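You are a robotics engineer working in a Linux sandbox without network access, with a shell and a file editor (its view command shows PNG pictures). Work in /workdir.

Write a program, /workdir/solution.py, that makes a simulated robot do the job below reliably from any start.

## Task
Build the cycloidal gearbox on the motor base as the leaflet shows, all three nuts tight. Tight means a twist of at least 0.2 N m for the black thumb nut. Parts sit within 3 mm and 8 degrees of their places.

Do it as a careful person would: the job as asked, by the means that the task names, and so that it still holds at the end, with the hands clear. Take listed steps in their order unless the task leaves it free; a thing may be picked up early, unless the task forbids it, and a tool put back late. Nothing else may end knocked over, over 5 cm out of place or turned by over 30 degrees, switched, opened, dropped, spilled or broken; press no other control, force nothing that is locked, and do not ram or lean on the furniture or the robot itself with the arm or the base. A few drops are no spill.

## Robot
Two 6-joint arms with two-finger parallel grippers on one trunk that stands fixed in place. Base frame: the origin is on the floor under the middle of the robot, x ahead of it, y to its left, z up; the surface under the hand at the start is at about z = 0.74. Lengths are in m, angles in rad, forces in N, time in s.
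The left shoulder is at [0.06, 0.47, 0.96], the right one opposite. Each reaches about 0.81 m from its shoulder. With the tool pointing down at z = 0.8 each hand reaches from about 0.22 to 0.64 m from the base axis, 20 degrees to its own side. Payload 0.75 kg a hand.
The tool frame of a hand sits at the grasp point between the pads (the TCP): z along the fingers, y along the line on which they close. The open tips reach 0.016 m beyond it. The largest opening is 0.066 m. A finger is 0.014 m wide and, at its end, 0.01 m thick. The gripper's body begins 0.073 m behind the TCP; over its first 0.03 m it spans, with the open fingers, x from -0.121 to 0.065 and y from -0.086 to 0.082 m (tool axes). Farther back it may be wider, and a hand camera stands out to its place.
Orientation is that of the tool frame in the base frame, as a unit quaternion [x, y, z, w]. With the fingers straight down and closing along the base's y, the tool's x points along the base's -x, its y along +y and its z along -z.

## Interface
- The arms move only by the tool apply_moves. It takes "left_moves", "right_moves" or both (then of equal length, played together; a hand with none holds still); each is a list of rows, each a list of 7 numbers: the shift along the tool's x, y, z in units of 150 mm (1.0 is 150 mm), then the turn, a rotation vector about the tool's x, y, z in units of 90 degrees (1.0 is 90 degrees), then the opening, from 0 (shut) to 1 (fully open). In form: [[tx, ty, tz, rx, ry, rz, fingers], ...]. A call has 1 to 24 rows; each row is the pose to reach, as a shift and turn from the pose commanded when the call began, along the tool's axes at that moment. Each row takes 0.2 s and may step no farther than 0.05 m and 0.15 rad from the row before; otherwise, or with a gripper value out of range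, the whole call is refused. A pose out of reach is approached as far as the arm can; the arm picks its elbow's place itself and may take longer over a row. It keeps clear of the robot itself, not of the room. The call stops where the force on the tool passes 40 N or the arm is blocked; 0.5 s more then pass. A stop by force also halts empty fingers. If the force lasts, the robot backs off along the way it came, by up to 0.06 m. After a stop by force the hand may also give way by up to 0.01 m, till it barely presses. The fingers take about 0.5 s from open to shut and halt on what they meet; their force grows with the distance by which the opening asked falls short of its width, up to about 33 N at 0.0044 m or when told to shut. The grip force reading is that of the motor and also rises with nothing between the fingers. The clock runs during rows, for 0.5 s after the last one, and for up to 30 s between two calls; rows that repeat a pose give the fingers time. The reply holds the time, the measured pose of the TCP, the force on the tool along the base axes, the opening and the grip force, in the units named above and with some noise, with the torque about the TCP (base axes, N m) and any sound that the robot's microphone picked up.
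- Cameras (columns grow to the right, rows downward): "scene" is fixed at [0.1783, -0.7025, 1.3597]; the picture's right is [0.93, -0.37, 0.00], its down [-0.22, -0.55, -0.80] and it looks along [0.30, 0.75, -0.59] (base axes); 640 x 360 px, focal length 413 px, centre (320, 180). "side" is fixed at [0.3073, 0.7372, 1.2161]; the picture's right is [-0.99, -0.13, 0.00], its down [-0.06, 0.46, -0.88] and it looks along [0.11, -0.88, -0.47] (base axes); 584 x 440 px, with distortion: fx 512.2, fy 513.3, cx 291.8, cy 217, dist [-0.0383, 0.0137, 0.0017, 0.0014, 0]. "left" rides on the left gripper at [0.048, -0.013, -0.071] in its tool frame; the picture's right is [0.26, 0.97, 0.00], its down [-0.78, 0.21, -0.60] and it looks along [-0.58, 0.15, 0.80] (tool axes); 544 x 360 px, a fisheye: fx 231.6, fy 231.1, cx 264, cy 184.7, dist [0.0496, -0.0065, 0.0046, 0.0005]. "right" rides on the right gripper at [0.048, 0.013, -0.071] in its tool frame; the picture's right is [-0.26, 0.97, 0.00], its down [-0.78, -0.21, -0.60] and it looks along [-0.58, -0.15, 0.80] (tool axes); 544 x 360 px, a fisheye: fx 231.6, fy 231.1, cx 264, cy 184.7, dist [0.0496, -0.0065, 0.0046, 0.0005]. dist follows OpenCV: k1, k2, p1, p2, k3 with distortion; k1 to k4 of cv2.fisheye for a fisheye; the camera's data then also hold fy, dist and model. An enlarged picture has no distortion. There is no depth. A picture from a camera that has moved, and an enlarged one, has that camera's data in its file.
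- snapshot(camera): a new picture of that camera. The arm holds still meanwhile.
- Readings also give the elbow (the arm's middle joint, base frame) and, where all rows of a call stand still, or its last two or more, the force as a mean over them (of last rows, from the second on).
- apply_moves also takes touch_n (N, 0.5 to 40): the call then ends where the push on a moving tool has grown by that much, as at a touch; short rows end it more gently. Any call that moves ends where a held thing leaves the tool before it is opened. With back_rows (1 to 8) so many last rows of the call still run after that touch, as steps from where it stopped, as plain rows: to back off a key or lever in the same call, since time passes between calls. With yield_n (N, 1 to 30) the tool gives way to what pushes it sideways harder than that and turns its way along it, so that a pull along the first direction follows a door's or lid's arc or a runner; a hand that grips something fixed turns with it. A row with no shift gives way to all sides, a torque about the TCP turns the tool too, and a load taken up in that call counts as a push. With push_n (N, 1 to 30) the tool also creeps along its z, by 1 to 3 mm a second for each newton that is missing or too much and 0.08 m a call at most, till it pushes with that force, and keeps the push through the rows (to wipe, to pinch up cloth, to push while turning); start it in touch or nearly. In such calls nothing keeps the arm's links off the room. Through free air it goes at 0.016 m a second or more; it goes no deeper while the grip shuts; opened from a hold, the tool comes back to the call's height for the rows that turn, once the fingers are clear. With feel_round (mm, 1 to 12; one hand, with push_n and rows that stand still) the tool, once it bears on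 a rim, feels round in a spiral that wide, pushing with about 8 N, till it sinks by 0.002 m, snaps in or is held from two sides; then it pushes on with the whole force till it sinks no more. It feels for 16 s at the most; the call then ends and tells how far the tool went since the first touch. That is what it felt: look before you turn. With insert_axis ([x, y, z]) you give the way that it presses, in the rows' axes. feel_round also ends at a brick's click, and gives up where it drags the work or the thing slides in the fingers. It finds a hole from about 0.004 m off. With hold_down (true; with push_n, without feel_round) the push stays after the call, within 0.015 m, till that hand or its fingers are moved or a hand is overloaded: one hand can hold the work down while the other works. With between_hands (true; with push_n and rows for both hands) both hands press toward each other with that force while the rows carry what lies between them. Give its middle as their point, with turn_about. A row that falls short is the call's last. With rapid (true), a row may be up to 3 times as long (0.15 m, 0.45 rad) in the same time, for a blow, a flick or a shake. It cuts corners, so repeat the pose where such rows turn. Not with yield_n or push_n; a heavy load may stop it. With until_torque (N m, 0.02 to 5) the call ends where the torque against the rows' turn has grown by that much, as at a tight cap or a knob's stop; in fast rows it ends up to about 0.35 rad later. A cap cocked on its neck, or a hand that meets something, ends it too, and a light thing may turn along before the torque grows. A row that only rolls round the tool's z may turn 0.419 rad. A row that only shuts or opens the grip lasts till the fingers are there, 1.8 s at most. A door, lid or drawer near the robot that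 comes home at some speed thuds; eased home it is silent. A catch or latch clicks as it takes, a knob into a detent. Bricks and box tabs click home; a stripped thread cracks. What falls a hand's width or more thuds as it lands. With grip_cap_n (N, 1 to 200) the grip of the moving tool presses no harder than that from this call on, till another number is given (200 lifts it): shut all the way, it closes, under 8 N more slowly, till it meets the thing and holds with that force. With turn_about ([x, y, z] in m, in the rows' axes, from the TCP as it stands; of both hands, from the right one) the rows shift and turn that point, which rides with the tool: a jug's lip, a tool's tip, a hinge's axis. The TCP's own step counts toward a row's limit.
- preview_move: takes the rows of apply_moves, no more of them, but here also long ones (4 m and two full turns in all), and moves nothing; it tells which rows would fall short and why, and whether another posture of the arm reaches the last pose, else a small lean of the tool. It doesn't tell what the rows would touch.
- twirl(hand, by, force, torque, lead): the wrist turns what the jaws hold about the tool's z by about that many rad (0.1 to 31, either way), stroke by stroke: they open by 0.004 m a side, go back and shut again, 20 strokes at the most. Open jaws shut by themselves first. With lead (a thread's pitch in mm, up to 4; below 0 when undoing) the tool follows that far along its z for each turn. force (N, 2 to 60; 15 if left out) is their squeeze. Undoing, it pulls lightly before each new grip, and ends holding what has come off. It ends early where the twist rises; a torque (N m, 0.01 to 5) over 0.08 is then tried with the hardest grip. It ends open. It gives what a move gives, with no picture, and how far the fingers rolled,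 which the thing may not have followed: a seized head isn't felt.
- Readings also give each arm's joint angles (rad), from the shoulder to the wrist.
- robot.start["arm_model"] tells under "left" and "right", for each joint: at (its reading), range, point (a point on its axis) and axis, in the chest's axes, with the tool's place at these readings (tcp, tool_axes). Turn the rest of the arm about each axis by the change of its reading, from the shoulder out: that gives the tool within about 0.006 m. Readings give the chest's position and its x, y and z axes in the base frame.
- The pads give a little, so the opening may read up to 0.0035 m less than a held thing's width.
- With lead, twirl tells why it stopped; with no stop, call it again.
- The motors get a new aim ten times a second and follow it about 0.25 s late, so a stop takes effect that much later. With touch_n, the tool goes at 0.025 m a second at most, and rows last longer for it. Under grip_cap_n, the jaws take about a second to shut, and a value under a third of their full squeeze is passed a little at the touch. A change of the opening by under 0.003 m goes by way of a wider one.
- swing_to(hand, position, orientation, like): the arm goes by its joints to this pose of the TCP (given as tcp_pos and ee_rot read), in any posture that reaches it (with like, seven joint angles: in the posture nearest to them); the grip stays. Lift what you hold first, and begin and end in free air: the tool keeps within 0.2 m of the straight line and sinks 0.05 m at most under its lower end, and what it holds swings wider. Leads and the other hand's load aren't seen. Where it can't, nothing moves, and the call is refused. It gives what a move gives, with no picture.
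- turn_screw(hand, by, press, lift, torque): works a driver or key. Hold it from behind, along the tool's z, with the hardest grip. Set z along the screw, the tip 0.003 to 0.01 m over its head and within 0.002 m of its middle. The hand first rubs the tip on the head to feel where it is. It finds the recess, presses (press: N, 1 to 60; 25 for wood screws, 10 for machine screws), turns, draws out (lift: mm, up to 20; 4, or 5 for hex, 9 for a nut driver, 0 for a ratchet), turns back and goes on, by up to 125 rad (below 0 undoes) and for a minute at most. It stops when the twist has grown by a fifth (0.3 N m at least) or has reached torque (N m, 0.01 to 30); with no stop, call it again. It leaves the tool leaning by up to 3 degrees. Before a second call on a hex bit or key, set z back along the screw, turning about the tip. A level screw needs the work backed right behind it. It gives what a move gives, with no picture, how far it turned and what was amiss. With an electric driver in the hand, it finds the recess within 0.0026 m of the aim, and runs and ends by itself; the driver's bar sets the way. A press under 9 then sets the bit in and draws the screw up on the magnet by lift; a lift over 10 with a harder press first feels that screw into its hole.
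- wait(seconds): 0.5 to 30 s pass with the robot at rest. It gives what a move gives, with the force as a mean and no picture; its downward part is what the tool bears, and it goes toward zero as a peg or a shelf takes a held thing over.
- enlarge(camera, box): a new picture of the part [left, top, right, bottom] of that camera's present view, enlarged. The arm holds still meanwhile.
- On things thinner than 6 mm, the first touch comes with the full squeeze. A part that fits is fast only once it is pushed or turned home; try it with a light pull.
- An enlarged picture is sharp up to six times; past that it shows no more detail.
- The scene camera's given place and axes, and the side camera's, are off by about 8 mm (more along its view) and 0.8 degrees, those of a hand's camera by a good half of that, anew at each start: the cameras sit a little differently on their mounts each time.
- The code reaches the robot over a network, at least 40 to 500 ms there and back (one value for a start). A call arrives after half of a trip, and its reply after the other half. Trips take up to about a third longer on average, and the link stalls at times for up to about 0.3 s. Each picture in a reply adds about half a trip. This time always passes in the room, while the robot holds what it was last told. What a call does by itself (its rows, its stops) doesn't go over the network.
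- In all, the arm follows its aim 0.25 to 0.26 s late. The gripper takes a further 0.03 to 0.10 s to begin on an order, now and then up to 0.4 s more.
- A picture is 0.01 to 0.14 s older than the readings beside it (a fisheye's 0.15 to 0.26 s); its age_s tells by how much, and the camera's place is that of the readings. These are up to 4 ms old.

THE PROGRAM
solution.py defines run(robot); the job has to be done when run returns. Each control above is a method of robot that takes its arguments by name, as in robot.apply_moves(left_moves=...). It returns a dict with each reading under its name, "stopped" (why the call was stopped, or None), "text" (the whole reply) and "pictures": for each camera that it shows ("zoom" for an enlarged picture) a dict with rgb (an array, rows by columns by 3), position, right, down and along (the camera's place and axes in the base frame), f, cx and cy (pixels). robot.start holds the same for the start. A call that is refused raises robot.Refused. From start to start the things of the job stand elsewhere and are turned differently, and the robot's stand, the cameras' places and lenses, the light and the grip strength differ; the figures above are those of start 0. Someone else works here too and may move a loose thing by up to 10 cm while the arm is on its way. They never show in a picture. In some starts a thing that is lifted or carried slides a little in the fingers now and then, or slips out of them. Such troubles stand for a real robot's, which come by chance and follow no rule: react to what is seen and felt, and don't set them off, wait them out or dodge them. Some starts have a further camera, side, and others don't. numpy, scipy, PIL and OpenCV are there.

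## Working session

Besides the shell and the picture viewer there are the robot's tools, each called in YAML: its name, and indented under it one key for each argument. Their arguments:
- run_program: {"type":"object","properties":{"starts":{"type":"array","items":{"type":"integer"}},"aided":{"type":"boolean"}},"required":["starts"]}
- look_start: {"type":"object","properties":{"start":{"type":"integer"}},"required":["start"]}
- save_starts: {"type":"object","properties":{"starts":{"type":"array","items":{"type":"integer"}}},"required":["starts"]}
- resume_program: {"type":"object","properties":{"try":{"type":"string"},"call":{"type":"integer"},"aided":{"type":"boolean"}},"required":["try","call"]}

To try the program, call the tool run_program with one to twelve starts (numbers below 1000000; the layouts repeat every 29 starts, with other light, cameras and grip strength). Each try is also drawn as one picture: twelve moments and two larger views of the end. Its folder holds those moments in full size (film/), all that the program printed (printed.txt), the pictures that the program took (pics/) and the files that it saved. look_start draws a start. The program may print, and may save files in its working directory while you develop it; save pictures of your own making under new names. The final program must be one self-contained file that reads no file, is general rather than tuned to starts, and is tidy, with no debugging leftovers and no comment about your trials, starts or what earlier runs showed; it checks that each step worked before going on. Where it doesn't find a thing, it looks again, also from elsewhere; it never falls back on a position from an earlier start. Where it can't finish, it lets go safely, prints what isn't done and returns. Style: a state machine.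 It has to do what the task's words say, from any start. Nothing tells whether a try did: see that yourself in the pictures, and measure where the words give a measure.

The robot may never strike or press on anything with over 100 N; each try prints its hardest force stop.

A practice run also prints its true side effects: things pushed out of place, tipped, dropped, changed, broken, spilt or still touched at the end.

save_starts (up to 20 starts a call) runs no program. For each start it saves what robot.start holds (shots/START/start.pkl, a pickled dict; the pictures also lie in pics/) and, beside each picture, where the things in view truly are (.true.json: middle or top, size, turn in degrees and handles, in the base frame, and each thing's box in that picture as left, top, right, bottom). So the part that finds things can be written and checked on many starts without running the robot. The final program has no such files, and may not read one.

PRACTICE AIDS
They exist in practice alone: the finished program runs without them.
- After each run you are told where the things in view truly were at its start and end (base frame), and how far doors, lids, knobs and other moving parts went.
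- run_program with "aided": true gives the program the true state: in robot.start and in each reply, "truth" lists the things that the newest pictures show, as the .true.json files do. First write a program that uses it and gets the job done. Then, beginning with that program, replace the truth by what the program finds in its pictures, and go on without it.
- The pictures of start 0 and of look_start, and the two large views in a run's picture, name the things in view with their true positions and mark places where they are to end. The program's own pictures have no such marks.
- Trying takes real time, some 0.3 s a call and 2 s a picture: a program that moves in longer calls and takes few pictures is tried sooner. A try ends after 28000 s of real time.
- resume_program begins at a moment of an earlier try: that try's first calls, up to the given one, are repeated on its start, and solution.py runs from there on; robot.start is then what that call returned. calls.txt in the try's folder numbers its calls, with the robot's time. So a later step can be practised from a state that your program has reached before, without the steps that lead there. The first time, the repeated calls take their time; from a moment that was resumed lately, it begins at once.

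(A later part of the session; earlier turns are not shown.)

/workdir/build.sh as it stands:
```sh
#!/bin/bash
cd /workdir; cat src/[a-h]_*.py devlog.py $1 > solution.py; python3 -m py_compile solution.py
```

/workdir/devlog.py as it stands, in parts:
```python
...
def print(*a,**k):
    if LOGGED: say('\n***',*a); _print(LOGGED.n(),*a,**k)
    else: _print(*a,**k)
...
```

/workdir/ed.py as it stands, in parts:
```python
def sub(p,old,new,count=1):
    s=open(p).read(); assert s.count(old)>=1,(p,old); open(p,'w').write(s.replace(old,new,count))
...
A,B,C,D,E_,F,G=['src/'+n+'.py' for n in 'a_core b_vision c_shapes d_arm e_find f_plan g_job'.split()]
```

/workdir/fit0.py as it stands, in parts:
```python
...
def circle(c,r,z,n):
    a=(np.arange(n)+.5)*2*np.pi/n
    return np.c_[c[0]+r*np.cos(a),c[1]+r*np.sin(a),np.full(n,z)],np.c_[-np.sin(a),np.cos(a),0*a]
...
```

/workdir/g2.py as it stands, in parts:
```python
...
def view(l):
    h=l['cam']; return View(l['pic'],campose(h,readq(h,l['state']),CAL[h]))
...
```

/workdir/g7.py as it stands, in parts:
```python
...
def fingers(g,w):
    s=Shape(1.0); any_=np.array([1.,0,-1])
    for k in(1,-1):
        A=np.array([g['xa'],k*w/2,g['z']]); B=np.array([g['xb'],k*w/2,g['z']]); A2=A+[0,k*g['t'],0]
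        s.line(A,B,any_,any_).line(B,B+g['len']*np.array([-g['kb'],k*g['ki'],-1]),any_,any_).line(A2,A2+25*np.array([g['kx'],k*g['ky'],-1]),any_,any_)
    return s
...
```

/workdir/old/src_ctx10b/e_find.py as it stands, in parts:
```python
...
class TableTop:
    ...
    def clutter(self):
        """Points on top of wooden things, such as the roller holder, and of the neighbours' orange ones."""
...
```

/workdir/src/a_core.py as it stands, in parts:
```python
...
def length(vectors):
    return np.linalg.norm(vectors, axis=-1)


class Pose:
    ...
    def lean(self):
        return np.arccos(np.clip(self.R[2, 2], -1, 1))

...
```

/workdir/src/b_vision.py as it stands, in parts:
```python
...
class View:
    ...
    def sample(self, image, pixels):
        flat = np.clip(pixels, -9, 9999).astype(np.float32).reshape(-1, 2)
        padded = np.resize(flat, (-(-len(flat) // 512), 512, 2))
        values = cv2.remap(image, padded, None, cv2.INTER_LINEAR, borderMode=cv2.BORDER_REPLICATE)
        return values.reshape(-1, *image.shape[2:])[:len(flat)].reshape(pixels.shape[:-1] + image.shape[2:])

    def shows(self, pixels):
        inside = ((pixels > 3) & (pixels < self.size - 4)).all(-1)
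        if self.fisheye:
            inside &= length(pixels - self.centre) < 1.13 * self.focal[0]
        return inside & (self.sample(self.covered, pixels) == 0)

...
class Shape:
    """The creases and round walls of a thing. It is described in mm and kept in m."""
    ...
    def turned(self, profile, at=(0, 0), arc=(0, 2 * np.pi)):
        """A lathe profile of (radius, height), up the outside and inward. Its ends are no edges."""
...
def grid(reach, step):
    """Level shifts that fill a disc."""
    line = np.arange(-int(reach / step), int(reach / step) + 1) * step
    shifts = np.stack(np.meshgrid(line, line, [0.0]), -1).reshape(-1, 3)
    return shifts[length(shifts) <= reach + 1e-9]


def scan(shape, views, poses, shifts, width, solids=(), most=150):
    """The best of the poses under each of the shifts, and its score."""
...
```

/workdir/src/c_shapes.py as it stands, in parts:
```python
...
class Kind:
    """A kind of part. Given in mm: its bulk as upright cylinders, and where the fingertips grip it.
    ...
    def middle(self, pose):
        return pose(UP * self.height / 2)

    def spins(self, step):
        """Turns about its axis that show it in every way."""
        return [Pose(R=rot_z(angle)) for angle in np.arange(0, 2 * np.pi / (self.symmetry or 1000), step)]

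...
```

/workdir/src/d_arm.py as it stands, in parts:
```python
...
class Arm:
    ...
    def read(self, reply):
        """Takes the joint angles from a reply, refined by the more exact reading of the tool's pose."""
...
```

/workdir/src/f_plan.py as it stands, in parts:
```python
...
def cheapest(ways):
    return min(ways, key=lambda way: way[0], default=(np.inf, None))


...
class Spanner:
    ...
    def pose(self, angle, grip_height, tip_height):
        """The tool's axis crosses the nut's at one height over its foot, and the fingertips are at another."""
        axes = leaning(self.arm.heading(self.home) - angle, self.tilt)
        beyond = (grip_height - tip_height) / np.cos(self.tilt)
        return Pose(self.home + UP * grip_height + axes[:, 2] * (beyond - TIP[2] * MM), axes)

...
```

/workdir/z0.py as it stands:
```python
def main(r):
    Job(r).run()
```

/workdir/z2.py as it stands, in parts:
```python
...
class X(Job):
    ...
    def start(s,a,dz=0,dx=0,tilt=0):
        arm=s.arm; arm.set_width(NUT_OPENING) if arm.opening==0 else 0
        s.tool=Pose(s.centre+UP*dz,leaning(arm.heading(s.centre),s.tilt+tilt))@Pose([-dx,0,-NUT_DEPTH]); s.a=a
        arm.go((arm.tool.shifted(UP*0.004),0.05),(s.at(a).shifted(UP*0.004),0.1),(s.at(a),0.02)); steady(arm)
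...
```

```bash
cd /workdir && cat src/e_find.py src/f_plan.py | head -c 29500
```

```text
# ---------------------------------------------------------------- finding things

# How far off, in mm, an edge may lie in each round of a close fit.
FINE = (1, 0.6, 0.3, 0.15)


def find_ring(view):
    """Looks all over a view for the base's ring of seven dark holes."""
    step = 0.002
    plane = np.stack(np.meshgrid(np.arange(0.15, 0.8, step), np.arange(-0.45, 0.45, step), TABLE + PLATE,
                                 indexing="ij"), -1)[:, :, 0]
    pixels = view.project(plane)
    top = view.sample(view.tones(), pixels).mean(-1)
    dark = np.clip(cv2.GaussianBlur(top, (0, 0), 4) - cv2.GaussianBlur(top, (0, 0), 1.3), -0.1, 0.15) * view.shows(pixels)
    dark -= cv2.GaussianBlur(dark, (0, 0), 4)
    rings = []
    for size in (0.92, 0.96, 1.0, 1.04, 1.08):
        for yaw in np.arange(-4, 5) * 2 * np.pi / 63:
            holes = np.round(HOLES @ rot_z(yaw)[:2, :2].T * size * MM / step).astype(int)
            darkness = np.array([np.roll(dark, -hole, (0, 1)) for hole in holes])
            darkness = darkness.mean(0) - 0.7 * darkness.std(0)
            middle = plane.reshape(-1, 3)[darkness.argmax()]
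            rings.append((darkness.max(), Pose(view.pose.p + (middle - view.pose.p) / size, rot_z(yaw))))
    return max(rings, key=lambda found: found[0])[1]


def fit_base(view, ring):
    """The ring of holes is the same after a seventh of a turn: the posts tell which turn is right."""
    fits = [Fit(BASE, [view], ring @ Pose(R=rot_z(k * 2 * np.pi / 7)), [0.01] * 3 + [0.06] * 3, (2.5, 2, 1.5, 1, 0.7, 0.4))
            for k in range(7)]
    return max(fits, key=lambda fit: fit.score)


def fit_roughly_known(view, shape, guesses, reach):
    """Fits the base within reach of one of some guesses."""
    guess = scan(shape, [view], guesses, grid(reach, 0.003), 0.003)[0]
    guess = Fit(shape, [view], guess, [0.01] * 3 + [0.05] * 3, (3, 2.5, 2, 1.5, 1, 0.7)).pose
    return Fit(shape, [view], guess, [0.005] * 3 + [0.03] * 3, (0.7, 0.4, 0.25))


def fit_gearbox(view, shape, guess, solids):
    """Fits the base with all that is on it. Where it fits badly or has moved, it is also sought round about."""
    def refined(pose):
        return Fit(shape, [view], pose, [0.004] * 3 + [0.015] * 3, (2.5, 2, 1.5, 1, 0.6, 0.3, 0.2), solids)

    near = refined(guess)
    if near.score > 0.55 and length(near.pose.p - guess.p) < 0.003:
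        return near
    turns = [guess @ Pose(R=rot_z(angle)) for angle in np.arange(-5, 6) * 0.04]
    far = refined(scan(shape, [view], turns, grid(0.015, 0.002), 0.0015, solids)[0])
    return far if far.score > near.score + 0.01 else near


def find_fingers(arm):
    """Fits the fingertips in their own hand's camera."""
    view = arm.photograph((arm.tool(UP * 0.012), arm.width / 2 + 0.014))
    view.pose = arm.mount()
    view.covered[:] = 0
    shape = fingers_shape(arm.width)
    shifts = np.concatenate([grid(0.014, 0.001) + [0, 0, z] for z in np.arange(-0.018, 0.019, 0.0015)])
    guess = scan(shape, [view], [Pose()], shifts, 0.001)[0]
    return view, Fit(shape, [view], guess, [0.005] * 3 + [0.01] * 3, (1, 0.6, 0.3, 0.2))


def fit_turned(view, kind, fit, spread, solids):
    """The fit, or a new one where the part's marks show clearly better at another turn about its axis."""
    marks, poses = kind.shape.marks(), [fit.pose @ spin for spin in kind.spins(0.03)]
    votes = [edge_votes(view, marks, pose, grid(0.0003, 0.0003), 0.0003, solids, 400) for pose in poses]
    scores = np.array([(strength - 0.15 * count).max() for strength, count in votes])
    if scores.max() < scores[0] + max(3, 0.25 * scores.max()):
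        return fit
    return Fit(kind.shape, [view], poses[scores.argmax()], spread, FINE[1:], solids)


def prior_along(axes, spread):
    """The prior of a fit whose spreads hold along these axes."""
    axes = np.kron(np.eye(2), axes)
    return axes @ np.diag(np.power(spread, -2)) @ axes.T


def fit_resting(view, thing, reach, solids):
    """Fits a part that rests within reach of where it is thought to be."""
    kind, wobble = thing.kind, 0.05 if thing.toppled else 0.01
    spread = np.array([0.003, 0.003, 0.002, wobble, wobble, 0.001])
    pose = scan(kind.shape, [view], [thing.pose], grid(reach, 0.001), 0.001, solids)[0]
    if kind.symmetry:
        pose = Fit(kind.shape, [view], pose, prior_along(pose.R, spread), (1, 0.6), solids).pose
        pose = scan(kind.shape, [view], [pose @ spin for spin in kind.spins(0.07)], grid(0.001, 0.0005), 0.0004, solids)[0]
        spread[5] = 0.1
    prior = prior_along(pose.R, spread)
    fits = [Fit(kind.shape, [view], pose, prior, FINE, solids)]
    if kind is ROLLER and thing.toppled:
        fits += [Fit(kind.shape, [view], guess, prior, FINE[1:], solids) for guess in poses_beside(view, pose, solids)]
    return fit_turned(view, kind, max(fits, key=lambda fit: fit.score), prior, solids)


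def poses_beside(view, pose, solids):
    """A lying roller is easily taken for its shadow or its gleam: the likeliest pose in each lane beside it."""
    for shift in np.arange(-8, 9) * 0.0015:
        footing = ROLLER.footing(pose) + np.r_[polar(shift, pose.bearing + np.pi / 2), 0]
        poses = [ROLLER.resting(footing, rot_z(angle) @ pose.R) for angle in np.arange(-2, 3) * 0.05]
        yield scan(ROLLER.shape, [view], poses, np.outer(np.arange(-8, 9) * MM, pose.R[:, 2]), 0.0004, solids)[0]


def fit_fallen(view, thing, reach, solids):
    """Fits a part that may have come to rest in another way than it is thought to."""
    kind, fits = thing.kind, [fit_resting(view, thing, reach, solids)]
    for group in kind.attitudes(0.13, thing.pose.bearing if thing.toppled else np.pi) if kind.rests else ():
        poses = [kind.resting(kind.footing(thing.pose), axes) for axes in group]
        pose = scan(kind.shape, [view], poses, grid(reach, 0.0012), 0.001, solids)[0]
        fits.append(fit_resting(view, Thing(kind, pose), 0.002, solids))
    return max(fits, key=lambda fit: fit.score + 0.01 * fit.pose.R[:, 2] @ thing.pose.R[:, 2])


def fit_gripped(view, kind, tool, held, solids, skew):
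    """Fits a part between the fingers. It can have slid, or swung about the line on which they close, but is hardly askew."""
    axis = held.R[:, 2] * [1, 0, 1] / length(held.R[::2, 2])
    guess = tool @ Pose(held.p * [1, 0, 1], turn(np.cross(held.R[:, 2], axis)) @ held.R)
    axes = tool.R @ np.array([np.cross([0, 1, 0], axis), [0, 1, 0], axis]).T
    prior = prior_along(axes, [0.002, 0.0004, 0.002, skew, 0.04, 0.05 if kind.symmetry else 0.001])
    pivot = Pose(UP * kind.grip_height)
    swung = [(guess @ pivot).nudged(np.r_[0, 0, 0, axes[:, 1] * angle]) @ pivot.inverse() for angle in np.arange(-9, 10) * 0.06]
    slides = grid(0.008, 0.001)[:, [0, 2, 1]] * [0.6, 0, 1] @ axes.T
    slid = sorted((scan(kind.shape, [view], [pose], slides, 0.0005, solids) for pose in swung), key=lambda found: -found[1])
    fits = [Fit(kind.shape, [view], pose, prior, FINE, solids) for pose, _ in [(guess, 0), *slid[:4]]]
    best = max(fits, key=lambda fit: fit.score - length(fit.pose.minus(guess).reshape(2, 3)) @ [4, 0.2])
    return fit_turned(view, kind, best, prior, solids)


def fit_seated(view, kind, seat, solids):
    """Fits a part that is on its seat, or stuck somewhere above it."""
    raised = scan(kind.shape, [view], [seat], np.arange(-0.008, 0.03, 0.0005)[:, None] * seat.R[:, 2], 0.0005, solids)[0]
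    spread = [0.0003, 0.0003, 0.002, 0.01, 0.01, 0.02 if kind.symmetry else 0.001]
    fits = [Fit(kind.shape, [view], pose, spread, (1, 0.6, 0.3, 0.2), solids) for pose in (seat, raised)]
    return max(fits, key=lambda fit: fit.score - 5 * length(fit.pose.p - seat.p))


def match_upright(views, kind, footing, reach, solids):
    """How clearly a part's edges show near a footing in views from afar, and in which pose."""
    poses = [Pose(footing) @ spin for spin in kind.spins(7 if kind is CAM else 0.15)]
    pose, score = scan(kind.shape, views, poses, grid(reach, 0.0015), 0.001, solids)
    return score / kind.clarity, pose


def match_toppled(views, kind, footing, reach, solids):
    """The same for a part that has fallen over. Edges that go on beyond its ends belong to something else."""
    poses = [kind.resting(footing, axes) for group in list(kind.attitudes(5 * MM / kind.size))[1:] for axes in group]
    pose = scan(kind.shape, views[:4], poses, grid(reach, 0.003), 0.002, solids, 50)[0]
    poses = [kind.resting(kind.footing(pose), rot_z(k * 2 * MM / kind.size) @ pose.R) for k in (-1, 0, 1)]
    pose, score = scan(kind.shape, views, poses, grid(0.003, 0.001), 0.001, solids)
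    ends = np.outer([-2.2, 2.2], np.r_[polar(kind.size, pose.bearing), 0])
    return (score - max(scan(kind.shape, views, [pose], ends, 0.001, solids)[1], 0)) / kind.clarity, pose


def find_on_gearbox(views, seats, base, solids):
    """The best fit, in close views, of a part that may have fallen onto the gearbox or into one of its seats."""
    kind, fits = seats[0].kind, []
    matches = [match(views, kind, footing, 0.011, solids) for footing in base(grid(0.062, 0.015) + UP * seats[0].floor)
               for match in (match_upright, match_toppled)[:2 if kind.rests else 1]]
    poses = [pose for _, pose in sorted(matches, key=lambda found: -found[0])[:5]]
    for seat in seats:
        rises = np.arange(-0.006, seat.entry - seat.pose.p[2] + 0.003, 0.001)[:, None] * UP
        poses.append(scan(kind.shape, views, [base @ seat.pose @ spin for spin in kind.spins(0.1)], rises, 0.001, solids)[0])
    for pose in poses:
        prior = prior_along(pose.R, [0.003, 0.003, 0.003, 0.1, 0.1, 0.1 if kind.symmetry else 0.001])
        fits.append(Fit(kind.shape, views, pose, prior, (1.5, 1, 0.6, 0.3), solids))
    return max(fits, key=lambda fit: fit.certainty)


class TableTop:
    """What some views show on the table. Their median, seen from straight above, tells where to look closer."""

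    STEP = 0.002
    WOOD = np.array([0.23, 0.01, -0.35])

    def __init__(self, views, station, solids):
        self.views, self.solids = views, solids
        xs, ys = np.arange(-0.215, 0.275, self.STEP), np.arange(-0.345, 0.415, self.STEP)
        self.places = np.stack(np.meshgrid(station[0] + xs, station[1] + ys, TABLE + 0.013, indexing="ij"), -1)[:, :, 0]
        layers, details = [], []
        for view in views:
            pixels = view.project(self.places)
            seen = view.shows(pixels) & (length(self.places - view.pose.p) < 0.55)
            seen[seen] = ~hidden(self.places[seen], view.pose.p, solids[:1])
            tones = view.sample(view.tones(), pixels)
            layers.append(np.ma.array(tones - np.median(tones[seen], 0), mask=np.repeat(~seen, 3)))
            detail = cv2.GaussianBlur(length(tones - cv2.GaussianBlur(tones, (0, 0), 2.5)), (0, 0), 1.5)
            details.append(np.ma.array(detail, mask=cv2.erode(np.uint8(seen), np.ones((7, 7))) == 0))
        self.tones, self.detail = (np.float32(np.ma.median(np.ma.array(maps), 0).filled(0)) for maps in (layers, details))
        self.clutter = self.find_clutter()

    def find_clutter(self):
        """Points on top of wooden things, such as the roller holder, and of the neighbours' orange ones."""
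        red, green, blue = np.moveaxis(self.tones, -1, 0)
        wood, orange = np.uint8(length(self.tones - self.WOOD) < 0.22), np.uint8((red > green + 0.45) & (green > blue + 0.4))
        for operation in (cv2.MORPH_CLOSE, cv2.MORPH_OPEN):
            wood = cv2.morphologyEx(wood, operation, np.ones((9, 9)), borderValue=0)
        return np.concatenate([self.places[::3, ::3][cv2.dilate(mask, np.ones((3, 3)))[::3, ::3] > 0] + UP * rise
                               for mask, rise in ((wood, 0.005), (orange, 0.005), (orange, 0.015))])

    def peaks(self, image, radius, allowed=True):
        """Places where an image is higher than at a radius to all sides, the most marked first."""
        shifts = np.round(polar((radius + 0.011) / self.STEP, np.arange(6) * np.pi / 6)).astype(int)
        around = [(np.roll(image, shift, (0, 1)) + np.roll(image, -shift, (0, 1))) / 2 for shift in shifts]
        marked = np.float32(image - np.sort(around, 0)[-2:].mean(0))
        peaks = (marked == cv2.dilate(marked, np.ones((9, 9)))) & (marked > 0.08) & allowed
        peaks = np.pad(peaks[3:-6, 3:-10], ((3, 6), (3, 10)))
        return self.places[peaks][np.argsort(-marked[peaks])]

    def tinted_spots(self, kind):
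        tones = cv2.GaussianBlur(self.tones, (0, 0), kind.grip_width / 3 / self.STEP)
        shade = np.clip((tones - kind.tint).mean(-1, keepdims=True), -0.4, 0)
        alike = length(tones - shade - kind.tint) < max(0.6, 0.5 * length(kind.tint))
        return self.peaks(tones @ kind.tint / (kind.tint @ kind.tint), kind.radius, alike)

    def busy_spots(self, kind):
        return self.peaks(cv2.GaussianBlur(np.log(self.detail + 0.01), (0, 0), kind.size / 4 / self.STEP), kind.size)

    def matches(self, kind, taken, spots, match):
        """Clarities and poses of a kind at spots that no other thing takes. A small part counts for less on clutter."""
        for spot in [spot for spot in spots if length(taken[:, :2] - spot[:2]).min() > 0.008][:4 + int(0.18 / kind.radius)]:
            views = [view for view in self.views
                     if view.shows(view.project(spot[None]))[0] and not hidden(spot[None], view.pose.p, self.solids)[0]]
            views = sorted(views, key=lambda view: length(view.pose.p - spot))[:6]
            if views:
                clarity, pose = match(views, kind, np.r_[spot[:2], TABLE], 0.005 + kind.height / 5, self.solids)
                cluttered = length(self.clutter[:, :2] - kind.middle(pose)[:2]).min(initial=1) < 0.008 + 0.007 * pose.lean
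                yield clarity * (0.75 - 0.15 * pose.lean.clip(0, 1) if cluttered and kind.radius < 0.02 else 1), pose

    def standing(self, kind, taken):
        return list(self.matches(kind, taken, self.tinted_spots(kind), match_upright))

    def lying(self, kind, taken, losses):
        """A toppled part counts for more near a place where one was lost, and for less in a wrong hue."""
        for clarity, pose in self.matches(kind, taken, self.busy_spots(kind), match_toppled) if kind.rests else ():
            middle = kind.middle(pose)
            nearness = max((np.exp(-(length((place - middle)[:2]) / 0.13) ** 2) for place in losses), default=0.5)
            tone = self.tones.reshape(-1, 3)[length(self.places - middle).argmin()] - kind.tint
            yield clarity * (0.7 + 0.9 * nearness) * (1 if length(tone - tone.mean()) < 0.4 else 0.6), pose


def clearest(kind, matches, refuted, least):
    """The distinct things among some matches, best first. One counts for less each time that a look has refuted it."""
    def credit(found):
        return found[0] * 0.75 ** sum(other.kind is kind and length(other.pose.p - found[1].p) < 0.012 for other in refuted)

    things = []
    for clarity, pose in sorted(matches, key=credit, reverse=True):
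        apart = all(length(kind.middle(pose) - kind.middle(thing.pose)) > kind.radius + 0.008 for thing in things)
        if apart and credit((clarity, pose)) > least:
            things.append(Thing(kind, pose))
    return things


# ---------------------------------------------------------------- room for the hand

class Room:
    """What stands at the station, as points, and the tool poses at which something has gone wrong."""

    def __init__(self, station, points, mishaps):
        self.origin, self.points, self.mishaps = np.r_[station[:2], TABLE], points, mishaps

    def doubt(self, tool):
        ways = [tool.minus(mishap) / [0.02, 0.02, 0.1, 0.3, 0.3, 0.3] for mishap in self.mishaps]
        return 0.8 * sum(np.exp(-way @ way) for way in ways)

    def free_places(self, radius):
        """Places on the table that leave room round a part, the handiest first."""
        places = self.origin + grid(0.24, 0.02)
        places = places[abs(places[:, 0] - self.origin[0] + 0.005) < 0.16 - radius / 2]
        gaps = np.array([length(self.points[:, :2] - place[:2]).min() for place in places]) - radius
        chosen = []
        for k in np.argsort(length(places[:, :2] - [0.33, 0]) - 5 * np.minimum(gaps, 0.04)):
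            if gaps[k] > 0.015 and all(length(places[k] - other) > 0.07 for other in chosen):
                chosen.append(places[k])
        return chosen


class Hand:
    """The hand's bulk at one opening."""

    def __init__(self, width):
        pieces = [*finger_hulls(width), *BODY]
        planes = [np.unique(ConvexHull(piece).equations.round(6), axis=0) for piece in pieces]
        self.firsts = np.cumsum([0] + [len(faces) for faces in planes[:-1]])
        self.planes, self.corners = np.concatenate(planes), np.concatenate(pieces)

    def crowding(self, room, tool):
        """A cost that rises steeply as the hand nears a thing, the table or the station's bounds."""
        points = tool.inverse()(room.points)
        near = points[(abs(points - [-0.02, 0, -0.11]) < [0.11, 0.09, 0.14]).all(1)]
        ahead, aside, up = (tool(self.corners) - room.origin).T
        heights = near @ self.planes[:, :3].T + self.planes[:, 3]
        things = np.maximum.reduceat(heights, self.firsts, 1).min(initial=min(up.min() + 0.004, 0.014))
        leaflet = (0.22 - ahead) * 0.87 + up * 0.5
        neighbours = np.maximum(0.35 - abs(aside), up - 0.22)
        bounds = min(leaflet.min(), neighbours.min())
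        return np.exp(min(2 - things / 0.002, 9)) + np.exp(min(-1 - bounds / 0.015, 9))


# ---------------------------------------------------------------- choosing grips

HEADINGS = np.arange(36) * np.pi / 18
TILTS = np.arange(-2, 11) / 10
OPEN_BY, RELEASE_BY = 0.012, 0.005
REGRIP_COST = 1.5


def grip_on(kind, heading, tilt, rise=0.0):
    """The tool's pose in the axes of the part that it grips."""
    axes = leaning(heading, tilt)
    return Pose(UP * (kind.grip_height + 0.003 * abs(tilt) + rise) - axes @ TIP * MM, axes)


def cheapest(ways):
    return min(ways, key=lambda way: way[0], default=(np.inf, None))


def spun(steps):
    return Pose(R=rot_z(HEADINGS[steps]))


class Stance:
    """A part at one pose, with the cost of each grip on it by arm, tilt and heading.

    onward is what it costs to go on from here, for each turn that the part may be put down in."""

    def __init__(self, arms, room, kind, pose, is_seat=False):
        self.room, self.pose, self.is_seat = room, pose, is_seat
        self.hand = Hand(kind.grip_width + (RELEASE_BY if is_seat else OPEN_BY))
        grips = [[grip_on(kind, heading, tilt) for heading in HEADINGS] for tilt in TILTS]
        self.costs = np.array([[[self.cost(arm, grip) for grip in row] for row in grips] for arm in arms])
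        self.onward = np.where(np.arange(len(HEADINGS)) * kind.symmetry % len(HEADINGS) == 0, 0, np.inf)

    def cost(self, arm, grip):
        tool = self.pose @ grip
        strain = arm.strain(tool)
        if strain == np.inf:
            return strain
        slant = np.arccos(np.clip(-tool.R[2, 2], -1, 1))
        poor_view = 2 * slant ** 2 + 4 * max(0, tool.R[2, 0]) + 25 * self.is_seat * max(0, slant - 0.4) ** 2
        return (strain + 0.3 * arm.strain(tool.shifted(UP * 0.07)) + poor_view
                + self.hand.crowding(self.room, tool) + self.room.doubt(tool))

    def turned(self, steps):
        """The costs for the part turned by so many heading steps."""
        return np.roll(self.costs, -steps, -1)

    def prospects(self):
        """For each grip, the least cost of putting the part here and going on."""
        return np.min([self.turned(steps) + cost for steps, cost in enumerate(self.onward)], 0)


class Route:
    """Where a part may be carried: to its seat, or where that is awkward to a stop on the table for a new grip."""

    def __init__(self, arms, room, kind, seat):
        self.arms, self.room, self.kind = arms, room, kind
        self.seat = Stance(arms, room, kind, seat, is_seat=True)
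        self.ends, self.has_stops = [self.seat], False

    def add_stops(self):
        for place in [] if self.has_stops else self.room.free_places(self.kind.radius)[:6]:
            stop, prospects = Stance(self.arms, self.room, self.kind, Pose(place)), self.seat.prospects()
            stop.onward = [REGRIP_COST + min((stop.turned(k) + prospects).min(), 99) for k in range(len(HEADINGS))]
            self.ends.append(stop)
        self.has_stops = True

    def avoid_seat(self, source):
        """Leaves only places on the table: the stops, and as a last resort the one that the part came from."""
        self.add_stops()
        source.onward += 10
        self.ends = [end for end in [*self.ends, source] if end.pose.p[2] < TABLE + PLATE / 2]

    def choose_grip(self, start, arm_there=None):
        """The arm and the grip to take the part with. An arm that is there already rather stays as it is."""
        if arm_there:
            axes = start.pose.R.T @ arm_there.tool.R
            start.costs += [[[0.1 * length(turn_of(leaning(heading, tilt) @ axes.T)) if arm is arm_there else 0.5
                              for heading in HEADINGS] for tilt in TILTS] for arm in self.arms]
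        if (start.costs + self.seat.prospects()).min() > 3:
            self.add_stops()
        ways = [(start.costs + end.turned(steps) + cost, end, steps) for end in self.ends for steps, cost in enumerate(end.onward)]
        costs, end, steps = min(ways, key=lambda way: way[0].min(), default=(np.array(np.inf), None, 0))
        if costs.min() == np.inf:
            raise Trouble("the %s is out of reach" % self.kind.name)
        which, row, column = np.unravel_index(costs.argmin(), costs.shape)
        arm, first = self.arms[which], np.array([HEADINGS[column], TILTS[row], 0.0])

        def total(x):
            grip = grip_on(self.kind, *x)
            return min(start.cost(arm, grip) + end.cost(arm, spun(steps) @ grip) + 200 * x[2], 1e5)

        highest = self.kind.height - self.kind.grip_height - 0.007
        best = minimize(total, first, method="Nelder-Mead", bounds=[(None, None), (None, None), (0, highest)],
                        options={"initial_simplex": first + np.r_[[[0, 0, 0]], np.diag([0.08, 0.05, highest / 2])], "maxfev": 80})
        if best.fun > 60:
            raise Trouble("there is no room to grip the %s" % self.kind.name)
        return arm, grip_on(self.kind, *best.x)

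    def choose_goal(self, arm, grip):
        """For the grip as it turned out: the part's turn on its seat, or None and its pose at a stop."""
        for _ in range(2):
            ways = [(end.cost(arm, spun(steps) @ grip) + cost, end, spun(steps))
                    for end in self.ends for steps, cost in enumerate(end.onward) if cost < np.inf]
            cost, end, spin = min(ways, key=lambda way: way[0], default=(np.inf, None, None))
            if cost < 5:
                break
            self.add_stops()
        if cost > 200:
            raise Trouble("there is no place to put the %s" % self.kind.name)
        return (spin, None) if end.is_seat else (None, end.pose @ spin)


class Righting:
    """Carries a toppled part to a free place and stands it up, or lays it down there so that another grip can."""

    def __init__(self, arms, room, thing):
        self.arms, self.room, self.thing, self.kind = arms, room, thing, thing.kind
        self.hand, self.places = Hand(self.kind.grip_width + OPEN_BY), room.free_places(self.kind.radius)[:6]
        self.known = {}

    def remembered(self, key, reckon):
            self.known[key] = reckon()

    def cost(self, arm, tool):
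        strain = arm.strain(tool) + 0.3 * arm.strain(tool.shifted(UP * 0.07))
        if strain == np.inf:
            return strain
        return strain + self.hand.crowding(self.room, tool) + self.room.doubt(tool) + 2 * (1 + tool.R[2, 2])

    def reach_for(self, pose, heading, tilt):
        """The tool's pose with the fingertips as far past the part's axis as what it lies on allows."""
        axes, middle = leaning(heading, tilt), pose(UP * (self.kind.grip_height + 0.0035))
        room_below = middle[2] - self.kind.footing(pose)[2] - 0.001 - 0.005 * abs(np.sin(tilt))
        return Pose(middle + axes @ (UP * min(room_below / np.cos(tilt), 0.004) - TIP * MM), axes)

    def grips(self, lying):
        """Each way to take the part: its cost, the arm, the grip and the part's pose. Either end of a roller may be its top."""
        for pose in (lying, lying @ Pose(UP * self.kind.height, rot_y(np.pi)))[:2 if self.kind is ROLLER else 1]:
            headings = HEADINGS if abs(pose.R[2, 2]) > 0.99 else (pose.bearing, pose.bearing + np.pi)
            for arm, heading, tilt in itertools.product(self.arms, headings, np.arange(-7, 10) / 10):
                tool = self.reach_for(pose, heading, tilt)
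                yield self.cost(arm, tool), arm, pose.inverse() @ tool, pose

    def goals(self, arm, grip, leans):
        """The poses with one of some leans in which this grip can put the part down, with their costs."""
        upright = np.arctan2(-grip.R[2, 0], -grip.R[2, 2])
        tilts = [tilt for lean in leans for tilt in wrap(upright + np.unique([-lean, lean])) if abs(tilt) < 1.15]
        goals = [self.kind.resting(place, leaning(heading, tilt) @ grip.R.T)
                 for tilt, place, heading in itertools.product(tilts, self.places, HEADINGS[::2])]
        return [(self.cost(arm, goal @ grip), goal) for goal in goals]

    def stand_up(self, arm, grip):
        """The least cost of standing the part up with this grip, and its pose. All but a roller rock back from a slight lean."""
        def reckon():
            goals = self.goals(arm, grip, [0] if self.kind is ROLLER else [0, 0.2])
            return cheapest((cost + 10 * goal.lean, goal) for cost, goal in goals)

        return self.remembered((arm, *grip.R[2].round(2)), reckon)

    def prospect(self, lying):
        """What it will cost to get the part on its foot from a pose."""
        def reckon():
            direct = [] if lying.lean > 3 else [way for way in self.grips(lying) if way[0] < 10]
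            return min([10 + 3 * lying.lean] + [cost + self.stand_up(arm, grip)[0] for cost, arm, grip, _ in direct])

        return self.remembered((*self.kind.middle(lying).round(2), *lying.R[:, 2].round(1)), reckon)

    def put_down(self, arm, grip):
        """The least cost of putting the part down with this grip and going on, and its pose then."""
        best = self.stand_up(arm, grip)
        if best[0] > 2 * REGRIP_COST + 2:
            for cost, goal in sorted(self.goals(arm, grip, self.kind.rests), key=lambda way: way[0]):
                if cost + 2 * REGRIP_COST + 2 < best[0]:
                    best = cheapest([best, (cost + 2 * REGRIP_COST + self.prospect(goal), goal)])
        return best

    def choose_grip(self, start, arm_there=None):
        """The arm and the grip to take the part with. An arm that is there already rather stays as it is."""
        def change(arm, tool):
            return 0.3 * length(tool.minus(arm.tool)[3:]) if arm is arm_there else float(bool(arm_there))

        ways = [(cost + change(arm, pose @ grip), arm, grip, pose) for cost, arm, grip, pose in self.grips(start.pose)]
        best = cheapest((cost + self.stand_up(arm, grip)[0], arm, grip, pose) for cost, arm, grip, pose in ways if cost < 60)
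        for cost, arm, grip, pose in sorted(ways, key=lambda way: way[0]):
            if cost + 2 * REGRIP_COST + 3 < min(best[0], 60):
                onward = self.remembered((*grip.R[2].round(2), arm), lambda: self.put_down(arm, grip)[0])
                best = cheapest([best, (cost + onward, arm, grip, pose)])
        if best[0] > 60:
            raise Trouble("there is no room to grip the fallen %s" % self.kind.name)
        self.thing.pose = best[3]
        return best[1:3]

    def choose_goal(self, arm, grip):
        cost, goal = self.put_down(arm, grip)
        if cost > 200:
            raise Trouble("there is no place to put the %s" % self.kind.name)
        return None, goal


class Spanner:
    """The arm, and its most upright poses, to swing so far either way about a nut that will be tight at a point."""

    def __init__(self, arms, home, swing):
        self.home, ways = home, []
        for self.arm, self.tilt in itertools.product(arms, np.arange(0, 0.95, 0.02)):
            poses = [self.hovering(), *(self.tightening(angle).shifted(UP * 0.01) for angle in (-swing, swing))]
            ways.append((sum(map(self.arm.strain, poses)) + 20 * self.tilt ** 2, self.arm, self.tilt))
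        cost, self.arm, self.tilt = min(ways, key=lambda way: way[0])
        if cost == np.inf:
            raise Trouble("a stud is out of reach")

    def pose(self, angle, grip_height, tip_height):
        """The tool's axis crosses the nut's at one height over its foot, and the fingertips are at another."""
        axes = leaning(self.arm.heading(self.home) - angle, self.tilt)
        beyond = (grip_height - tip_height) / np.cos(self.tilt)
        return Pose(self.home + UP * grip_height + axes[:, 2] * (beyond - TIP[2] * MM), axes)

    def spinning(self):
        """For rolling the wrist, with the open fingers clear of the cover all round."""
        return self.pose(0, 0.0135, 0.0075 + 0.007 * self.tilt)

    def spinning_ends(self):
        """How high over its seat the nut gets too low for the fingers of a leaning hand to hold it all round."""
   
```

```bash
cd /workdir && cat src/[a-h]_*.py > /tmp/final.py && python3 - <<'E'
import ast,re,collections
s=open('/tmp/final.py').read(); t=ast.parse(s)
names=collections.Counter(re.findall(r'[A-Za-z_][A-Za-z_0-9]*',s))
for n in ast.walk(t):
    if isinstance(n,(ast.FunctionDef,ast.ClassDef)) and names[n.name]<2: print('unused def',n.name)
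    if isinstance(n,ast.Name) and isinstance(n.ctx,ast.Store) and names[n.id]<2: print('unused var',n.id,n.lineno)
    if isinstance(n,ast.Attribute) and isinstance(n.ctx,ast.Store) and names[n.attr]<2: print('unused attr',n.attr,n.lineno)
    if isinstance(n,ast.FunctionDef):
        used={x.id for x in ast.walk(n) if isinstance(x,ast.Name) and isinstance(x.ctx,ast.Load)}
        for a in n.args.args:
            if a.arg not in used and a.arg!='self': print('unused arg',n.name,a.arg)
        for x in ast.walk(n):
            if isinstance(x,ast.Name) and isinstance(x.ctx,ast.Store) and x.id not in used and x.id!='_': print('unused local',n.name,x.id)
print([(i+1,len(l)) for i,l in enumerate(s.split('\n')) if len(l)>120])
print(len(s.split('\n')),len(s))
E
grep -n "#" /tmp/final.py | cut -c1-170
```

```text
unused def __matmul__
unused def __call__
[(210, 121), (239, 123), (406, 121), (498, 127), (566, 121), (656, 126), (1014, 122), (1029, 123), (1088, 123), (1116, 126), (1122, 128), (1124, 124), (1132, 121), (1163, 125), (1189, 122), (1195, 125), (1221, 124), (1227, 122), (1245, 124), (1383, 131), (1396, 130), (1441, 128), (1457, 129), (1487, 125), (1542, 125), (1686, 122), (1847, 128)]
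2061 101179
15:# ---------------------------------------------------------------- rigid motions
86:# ---------------------------------------------------------------- kinematics
155:# ---------------------------------------------------------------- pictures
221:# ---------------------------------------------------------------- shapes made of edges
327:# ---------------------------------------------------------------- fitting shapes to pictures
430:# ---------------------------------------------------------------- the gearbox (mm)
616:# In m: a tight nut's height over the base, and its thread's pitch.
625:# ---------------------------------------------------------------- the gripper (mm, tool axes)
664:# The fingers' rail, the camera, the housing opposite it, and the wrist.
668:# Points all over the open hand.
672:# ---------------------------------------------------------------- one arm
684:    # The root's shift and turn, joint offsets, sag under gravity, the camera's shift and turn.
687:    # How far the command leads a joint whose angle grows or shrinks, and the part that grows with its load.
691:    # The front and the top of the trunk's deck, which the robot keeps its hands clear of.
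706:    # Readings and their errors.
797:    # Pictures.
844:    # Commands.
890:    # Moves.
1001:# ---------------------------------------------------------------- finding things
1003:# How far off, in mm, an edge may lie in each round of a close fit.
1255:# ---------------------------------------------------------------- room for the hand
1301:# ---------------------------------------------------------------- choosing grips
1538:# ---------------------------------------------------------------- the job
1540:# Camera places for the left arm, mirrored for the right: to find the base, and from the base to learn the arm's errors.
1543:# From the middle of the station, with the hand's heading and tilt: to look over the table.
1548:# The opening round a nut and the angles of the strokes: to run it down, and to tighten it.
1552:# The readings of the twist in a short stroke, and in N m those of a nut that bears on the cover or is tight.
1583:    # States: getting to know the station.
1647:    # States: fetching a part.
1725:    # States: building a part in.
1818:    # States: setbacks and the end.
1855:    # Looking.
1966:    # Helpers.
```

```bash
cd /workdir && for f in src/*.py; do awk -v f=$f 'length>120{print f":"NR": "$0}' $f; done
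```

```text
src/b_vision.py:57:             cv2.circle(self.covered, np.round(pixel).astype(int).tolist(), int(0.0009 * self.scale(pose.p)) + 1, 255, -1)
src/b_vision.py:86:     return [np.r_[pose([x, y, 0])[:2], radius, pose.p[2] + foot, pose.p[2] + top] for x, y, radius, foot, top in cylinders]
src/b_vision.py:253:     run = view.sample(tones, pixels + across[:, ::-1] * [-1, 1]) - view.sample(tones, pixels - across[:, ::-1] * [-1, 1])
src/c_shapes.py:70:     return Shape(0.8).turned([(3.3, 5), (3.3, 0.4), (7.4, 0.4), (7.4, 6.8), (12.8, 6.8), (12.8, 16.2), (3.3, 16.6), (3.3, 10)])
src/c_shapes.py:138: DISC = Kind("disc", disc_shape(), [(0, 0, 29.3, 0, 10), (0, 0, 12, 10, 22)], 12, 13.5, 6, (-1.1, -0.5, -0.9), 0.48, 0.55)
src/c_shapes.py:228:         yield np.array([[x, y, z] for x, z in ((-20, -32), (19, -32), (31, -43), (31, -53), (21, -72), (-21, -72), (-28, -50))
src/e_find.py:15:     dark = np.clip(cv2.GaussianBlur(top, (0, 0), 4) - cv2.GaussianBlur(top, (0, 0), 1.3), -0.1, 0.15) * view.shows(pixels)
src/e_find.py:30:     fits = [Fit(BASE, [view], ring @ Pose(R=rot_z(k * 2 * np.pi / 7)), [0.01] * 3 + [0.06] * 3, (2.5, 2, 1.5, 1, 0.7, 0.4))
src/e_find.py:89:         pose = scan(kind.shape, [view], [pose @ spin for spin in kind.spins(0.07)], grid(0.001, 0.0005), 0.0004, solids)[0]
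src/e_find.py:117:     """Fits a part between the fingers. It can have slid, or swung about the line on which they close, but is hardly askew."""
src/e_find.py:123:     swung = [(guess @ pivot).nudged(np.r_[0, 0, 0, axes[:, 1] * angle]) @ pivot.inverse() for angle in np.arange(-9, 10) * 0.06]
src/e_find.py:125:     slid = sorted((scan(kind.shape, [view], [pose], slides, 0.0005, solids) for pose in swung), key=lambda found: -found[1])
src/e_find.py:133:     raised = scan(kind.shape, [view], [seat], np.arange(-0.008, 0.03, 0.0005)[:, None] * seat.R[:, 2], 0.0005, solids)[0]
src/e_find.py:164:         poses.append(scan(kind.shape, views, [base @ seat.pose @ spin for spin in kind.spins(0.1)], rises, 0.001, solids)[0])
src/e_find.py:190:         self.tones, self.detail = (np.float32(np.ma.median(np.ma.array(maps), 0).filled(0)) for maps in (layers, details))
src/e_find.py:196:         wood, orange = np.uint8(length(self.tones - self.WOOD) < 0.22), np.uint8((red > green + 0.45) & (green > blue + 0.4))
src/e_find.py:222:         for spot in [spot for spot in spots if length(taken[:, :2] - spot[:2]).min() > 0.008][:4 + int(0.18 / kind.radius)]:
src/e_find.py:228:                 cluttered = length(self.clutter[:, :2] - kind.middle(pose)[:2]).min(initial=1) < 0.008 + 0.007 * pose.lean
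src/e_find.py:246:         return found[0] * 0.75 ** sum(other.kind is kind and length(other.pose.p - found[1].p) < 0.012 for other in refuted)
src/f_plan.py:131:         ways = [(start.costs + end.turned(steps) + cost, end, steps) for end in self.ends for steps, cost in enumerate(end.onward)]
src/f_plan.py:144:                         options={"initial_simplex": first + np.r_[[[0, 0, 0]], np.diag([0.08, 0.05, highest / 2])], "maxfev": 80})
src/f_plan.py:189:         """Each way to take the part: its cost, the arm, the grip and the part's pose. Either end of a roller may be its top."""
src/f_plan.py:205:         """The least cost of standing the part up with this grip, and its pose. All but a roller rock back from a slight lean."""
src/f_plan.py:235:         best = cheapest((cost + self.stand_up(arm, grip)[0], arm, grip, pose) for cost, arm, grip, pose in ways if cost < 60)
src/g_job.py:7: ROUND_EYES = np.array([[-0.21, 0.19, 0.27], [-0.03, 0.3, 0.27], [0.11, 0.2, 0.26], [-0.13, -0.03, 0.2], [-0.06, 0.13, 0.17]])
src/g_job.py:151:         """Takes a last look and grips the part. Each is round where it is gripped, so its turn need not move the hand."""
src/g_job.py:312:         print("Not done:", ", ".join("%d x %s" % (len(step), step[0].kind.name) for step in self.steps) or "clearing the hands")
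```

```bash
cd /workdir && sed -n 55,58p src/b_vision.py; sed -n 250,256p src/b_vision.py; sed -n 226,232p src/c_shapes.py; cat ed.py
python3 - <<'E'
import re,ast
def rep(f,a,b):
    s=open(f).read(); assert s.count(a)==1,(f,a); open(f,'w').write(s.replace(a,b))
import glob
def tree():
    t=ast.parse(''.join(open(f).read() for f in sorted(glob.glob('src/[a-h]_*.py'))))
    for n in ast.walk(t):
        if isinstance(n,(ast.FunctionDef,ast.ClassDef)) and ast.get_docstring(n): n.body=n.body[1:] or n.body
    return ast.dump(t)
before=tree()
def brk(f,start,at):
    """Break the line that holds `start` before `at`, indenting to the innermost open bracket."""
    L=open(f).read().split('\n'); k=[i for i,l in enumerate(L) if start in l and len(l)>120]; assert len(k)==1,(f,start,k)
    l=L[k[0]]; p=l.rindex(at); st=[]
    for i,c in enumerate(l[:p]):
        if c in '([{': st.append(i)
        elif c in ')]}' and st: st.pop()
    assert st,(l,at)
    L[k[0]]=l[:p].rstrip()+'\n'+' '*(st[-1]+1)+l[p:]
    open(f,'w').write('\n'.join(L))
B,C,E,F,G=['src/'+x+'.py' for x in ('b_vision','c_shapes','e_find','f_plan','g_job')]
brk(B,'cv2.circle(self.covered','int(0.0009')
brk(B,'return [np.r_[pose([x, y, 0])','for x, y, radius')
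rep(B,"run = view.sample(tones, pixels + across[:, ::-1] * [-1, 1]) - view.sample(tones, pixels - across[:, ::-1] * [-1, 1])",
 "run = (view.sample(tones, pixels + across[:, ::-1] * [-1, 1])\n           - view.sample(tones, pixels - across[:, ::-1] * [-1, 1]))")
brk(C,'return Shape(0.8).turned([(3.3, 5)','(12.8, 16.2)')
brk(C,'DISC = Kind(','(-1.1, -0.5')
rep(C,"yield np.array([[x, y, z] for x, z in ((-20, -32)","yield np.array([[x, y, z]\n                        for x, z in ((-20, -32)")
rep(E,"dark = np.clip(cv2.GaussianBlur(top, (0, 0), 4) - cv2.GaussianBlur(top, (0, 0), 1.3), -0.1, 0.15) * view.shows(pixels)",
 "dark = (np.clip(cv2.GaussianBlur(top, (0, 0), 4) - cv2.GaussianBlur(top, (0, 0), 1.3), -0.1, 0.15)\n            * view.shows(pixels))")
rep(E,"[0.01] * 3 + [0.06] * 3, (2.5, 2, 1.5, 1, 0.7, 0.4))\n            for k in range(7)]","[0.01] * 3 + [0.06] * 3,\n                (2.5, 2, 1.5, 1, 0.7, 0.4)) for k in range(7)]")
brk(E,'for spin in kind.spins(0.07)','grid(0.001, 0.0005)')
rep(E,"Fits a part between the fingers. It can have slid, or swung about the line on which they close, but is hardly askew.","Fits a gripped part. It can have slid, or swung about the line on which the fingers close, but is hardly askew.")
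brk(E,'swung = [(guess','for angle in')
brk(E,'slid = sorted(','key=lambda')
brk(E,'raised = scan(','0.0005, solids')
brk(E,'poses.append(scan(','rises, 0.001')
brk(E,'self.tones, self.detail = (','for maps in')
rep(E,"wood, orange = np.uint8(length(self.tones - self.WOOD) < 0.22), np.uint8((red > green + 0.45) & (green > blue + 0.4))",
 "wood, orange = (np.uint8(length(self.tones - self.WOOD) < 0.22),\n                        np.uint8((red > green + 0.45) & (green > blue + 0.4)))")
brk(E,'for spot in [spot for spot in spots','if length(taken')
rep(E,"cluttered = length(self.clutter[:, :2] - kind.middle(pose)[:2]).min(initial=1) < 0.008 + 0.007 * pose.lean",
 "cluttered = (length(self.clutter[:, :2] - kind.middle(pose)[:2]).min(initial=1)\n                             < 0.008 + 0.007 * pose.lean)")
brk(E,'return found[0] * 0.75 **','for other in refuted')
brk(F,'ways = [(start.costs + end.turned','for end in self.ends')
brk(F,'options={"initial_simplex"','"maxfev"')
rep(F,"Each way to take the part: its cost, the arm, the grip and the part's pose. Either end of a roller may be its top.","Each way to take the part: cost, arm, grip and the part's pose. Either end of a roller may be its top.")
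rep(F,"The least cost of standing the part up with this grip, and its pose. All but a roller rock back from a slight lean.","The least cost of standing the part up, and its pose. All but a roller rock back from a slight lean.")
brk(F,'best = cheapest((cost + self.stand_up','for cost, arm')
brk(G,'ROUND_EYES = np','[-0.13, -0.03')
rep(G,"Takes a last look and grips the part. Each is round where it is gripped, so its turn need not move the hand.","Takes a last look and grips the part. It is round there, so its turn need not move the hand.")
rep(G,'print("Not done:", ", ".join("%d x %s" % (len(step), step[0].kind.name) for step in self.steps) or "clearing the hands")',
 'print("Not done:",\n              ", ".join("%d x %s" % (len(step), step[0].kind.name) for step in self.steps) or "clearing the hands")')
print(before==tree())
E
for f in src/*.py; do awk -v f=$f 'length>120{print f":"NR": "$0}' $f; done; head -3 src/a_core.py; cat src/[a-h]_*.py | python3 -c "
import sys,re; s=sys.stdin.read(); print([s[:m.start()].count('\n') for m in re.finditer(r'\n\n\n\n',s)])"
```

```text
        """Marks the edges of a known shape, so that they count for nothing else."""
        for pixel in outline_in(self, shape, pose)[1]:
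            cv2.circle(self.covered, np.round(pixel).astype(int).tolist(), int(0.0009 * self.scale(pose.p)) + 1, 255, -1)

    across = normals[pick] * blur
    tones = view.tones(blur)
    rise = view.sample(tones, pixels + across) - view.sample(tones, pixels - across)
    run = view.sample(tones, pixels + across[:, ::-1] * [-1, 1]) - view.sample(tones, pixels - across[:, ::-1] * [-1, 1])
    rise, run = (rise ** 2).mean(-1), (run ** 2).mean(-1)
    shown = view.shows(pixels)
    return ((rise - run) / (rise + run + 0.04 ** 2) * shown).sum(1), shown.sum(1)
        yield finger_hull(width, side)
        inner, outer = side * (width / MM / 2 + 4), side * (width / MM / 2 + 25)
        yield np.array([[x, y, z] for x, z in ((-20, -32), (19, -32), (31, -43), (31, -53), (21, -72), (-21, -72), (-28, -50))
                        for y in (inner, outer)]) * MM


def box_corners(xs, ys, zs):
def sub(p,old,new,count=1):
    s=open(p).read(); assert s.count(old)>=1,(p,old); open(p,'w').write(s.replace(old,new,count))
def between(p,a,b,new):
    s=open(p).read(); i=s.index(a); k=s.index(b,i) if b else len(s); open(p,'w').write(s[:i]+new+s[k:])
A,B,C,D,E_,F,G=['src/'+n+'.py' for n in 'a_core b_vision c_shapes d_arm e_find f_plan g_job'.split()]
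True
src/e_find.py:119:     """Fits a gripped part. It can have slid, or swung about the line on which the fingers close, but is hardly askew."""
import copy
import itertools

[]
```

```bash
cd /workdir && python3 - <<'E'
from ed import *
sub(E_,"Fits a gripped part. It can have slid, or swung about the line on which the fingers close, but is hardly askew.","Fits a gripped part. It can have slid, or swung about the fingers' closing line, but is hardly askew.")
s=open(A).read()
open(A,'w').write('''"""Builds the cycloidal gearbox in the leaflet's order and tightens its three nuts.

The hand cameras find each part by fitting its edges, and sightings of the base calibrate the arms. The state machine,
Job, is at the end: it fetches a part, lines it up with its seat by sight, lowers it and checks that it sits there.
"""

'''+s)
E
./build.sh z0.py
```

```text
(no output)
```

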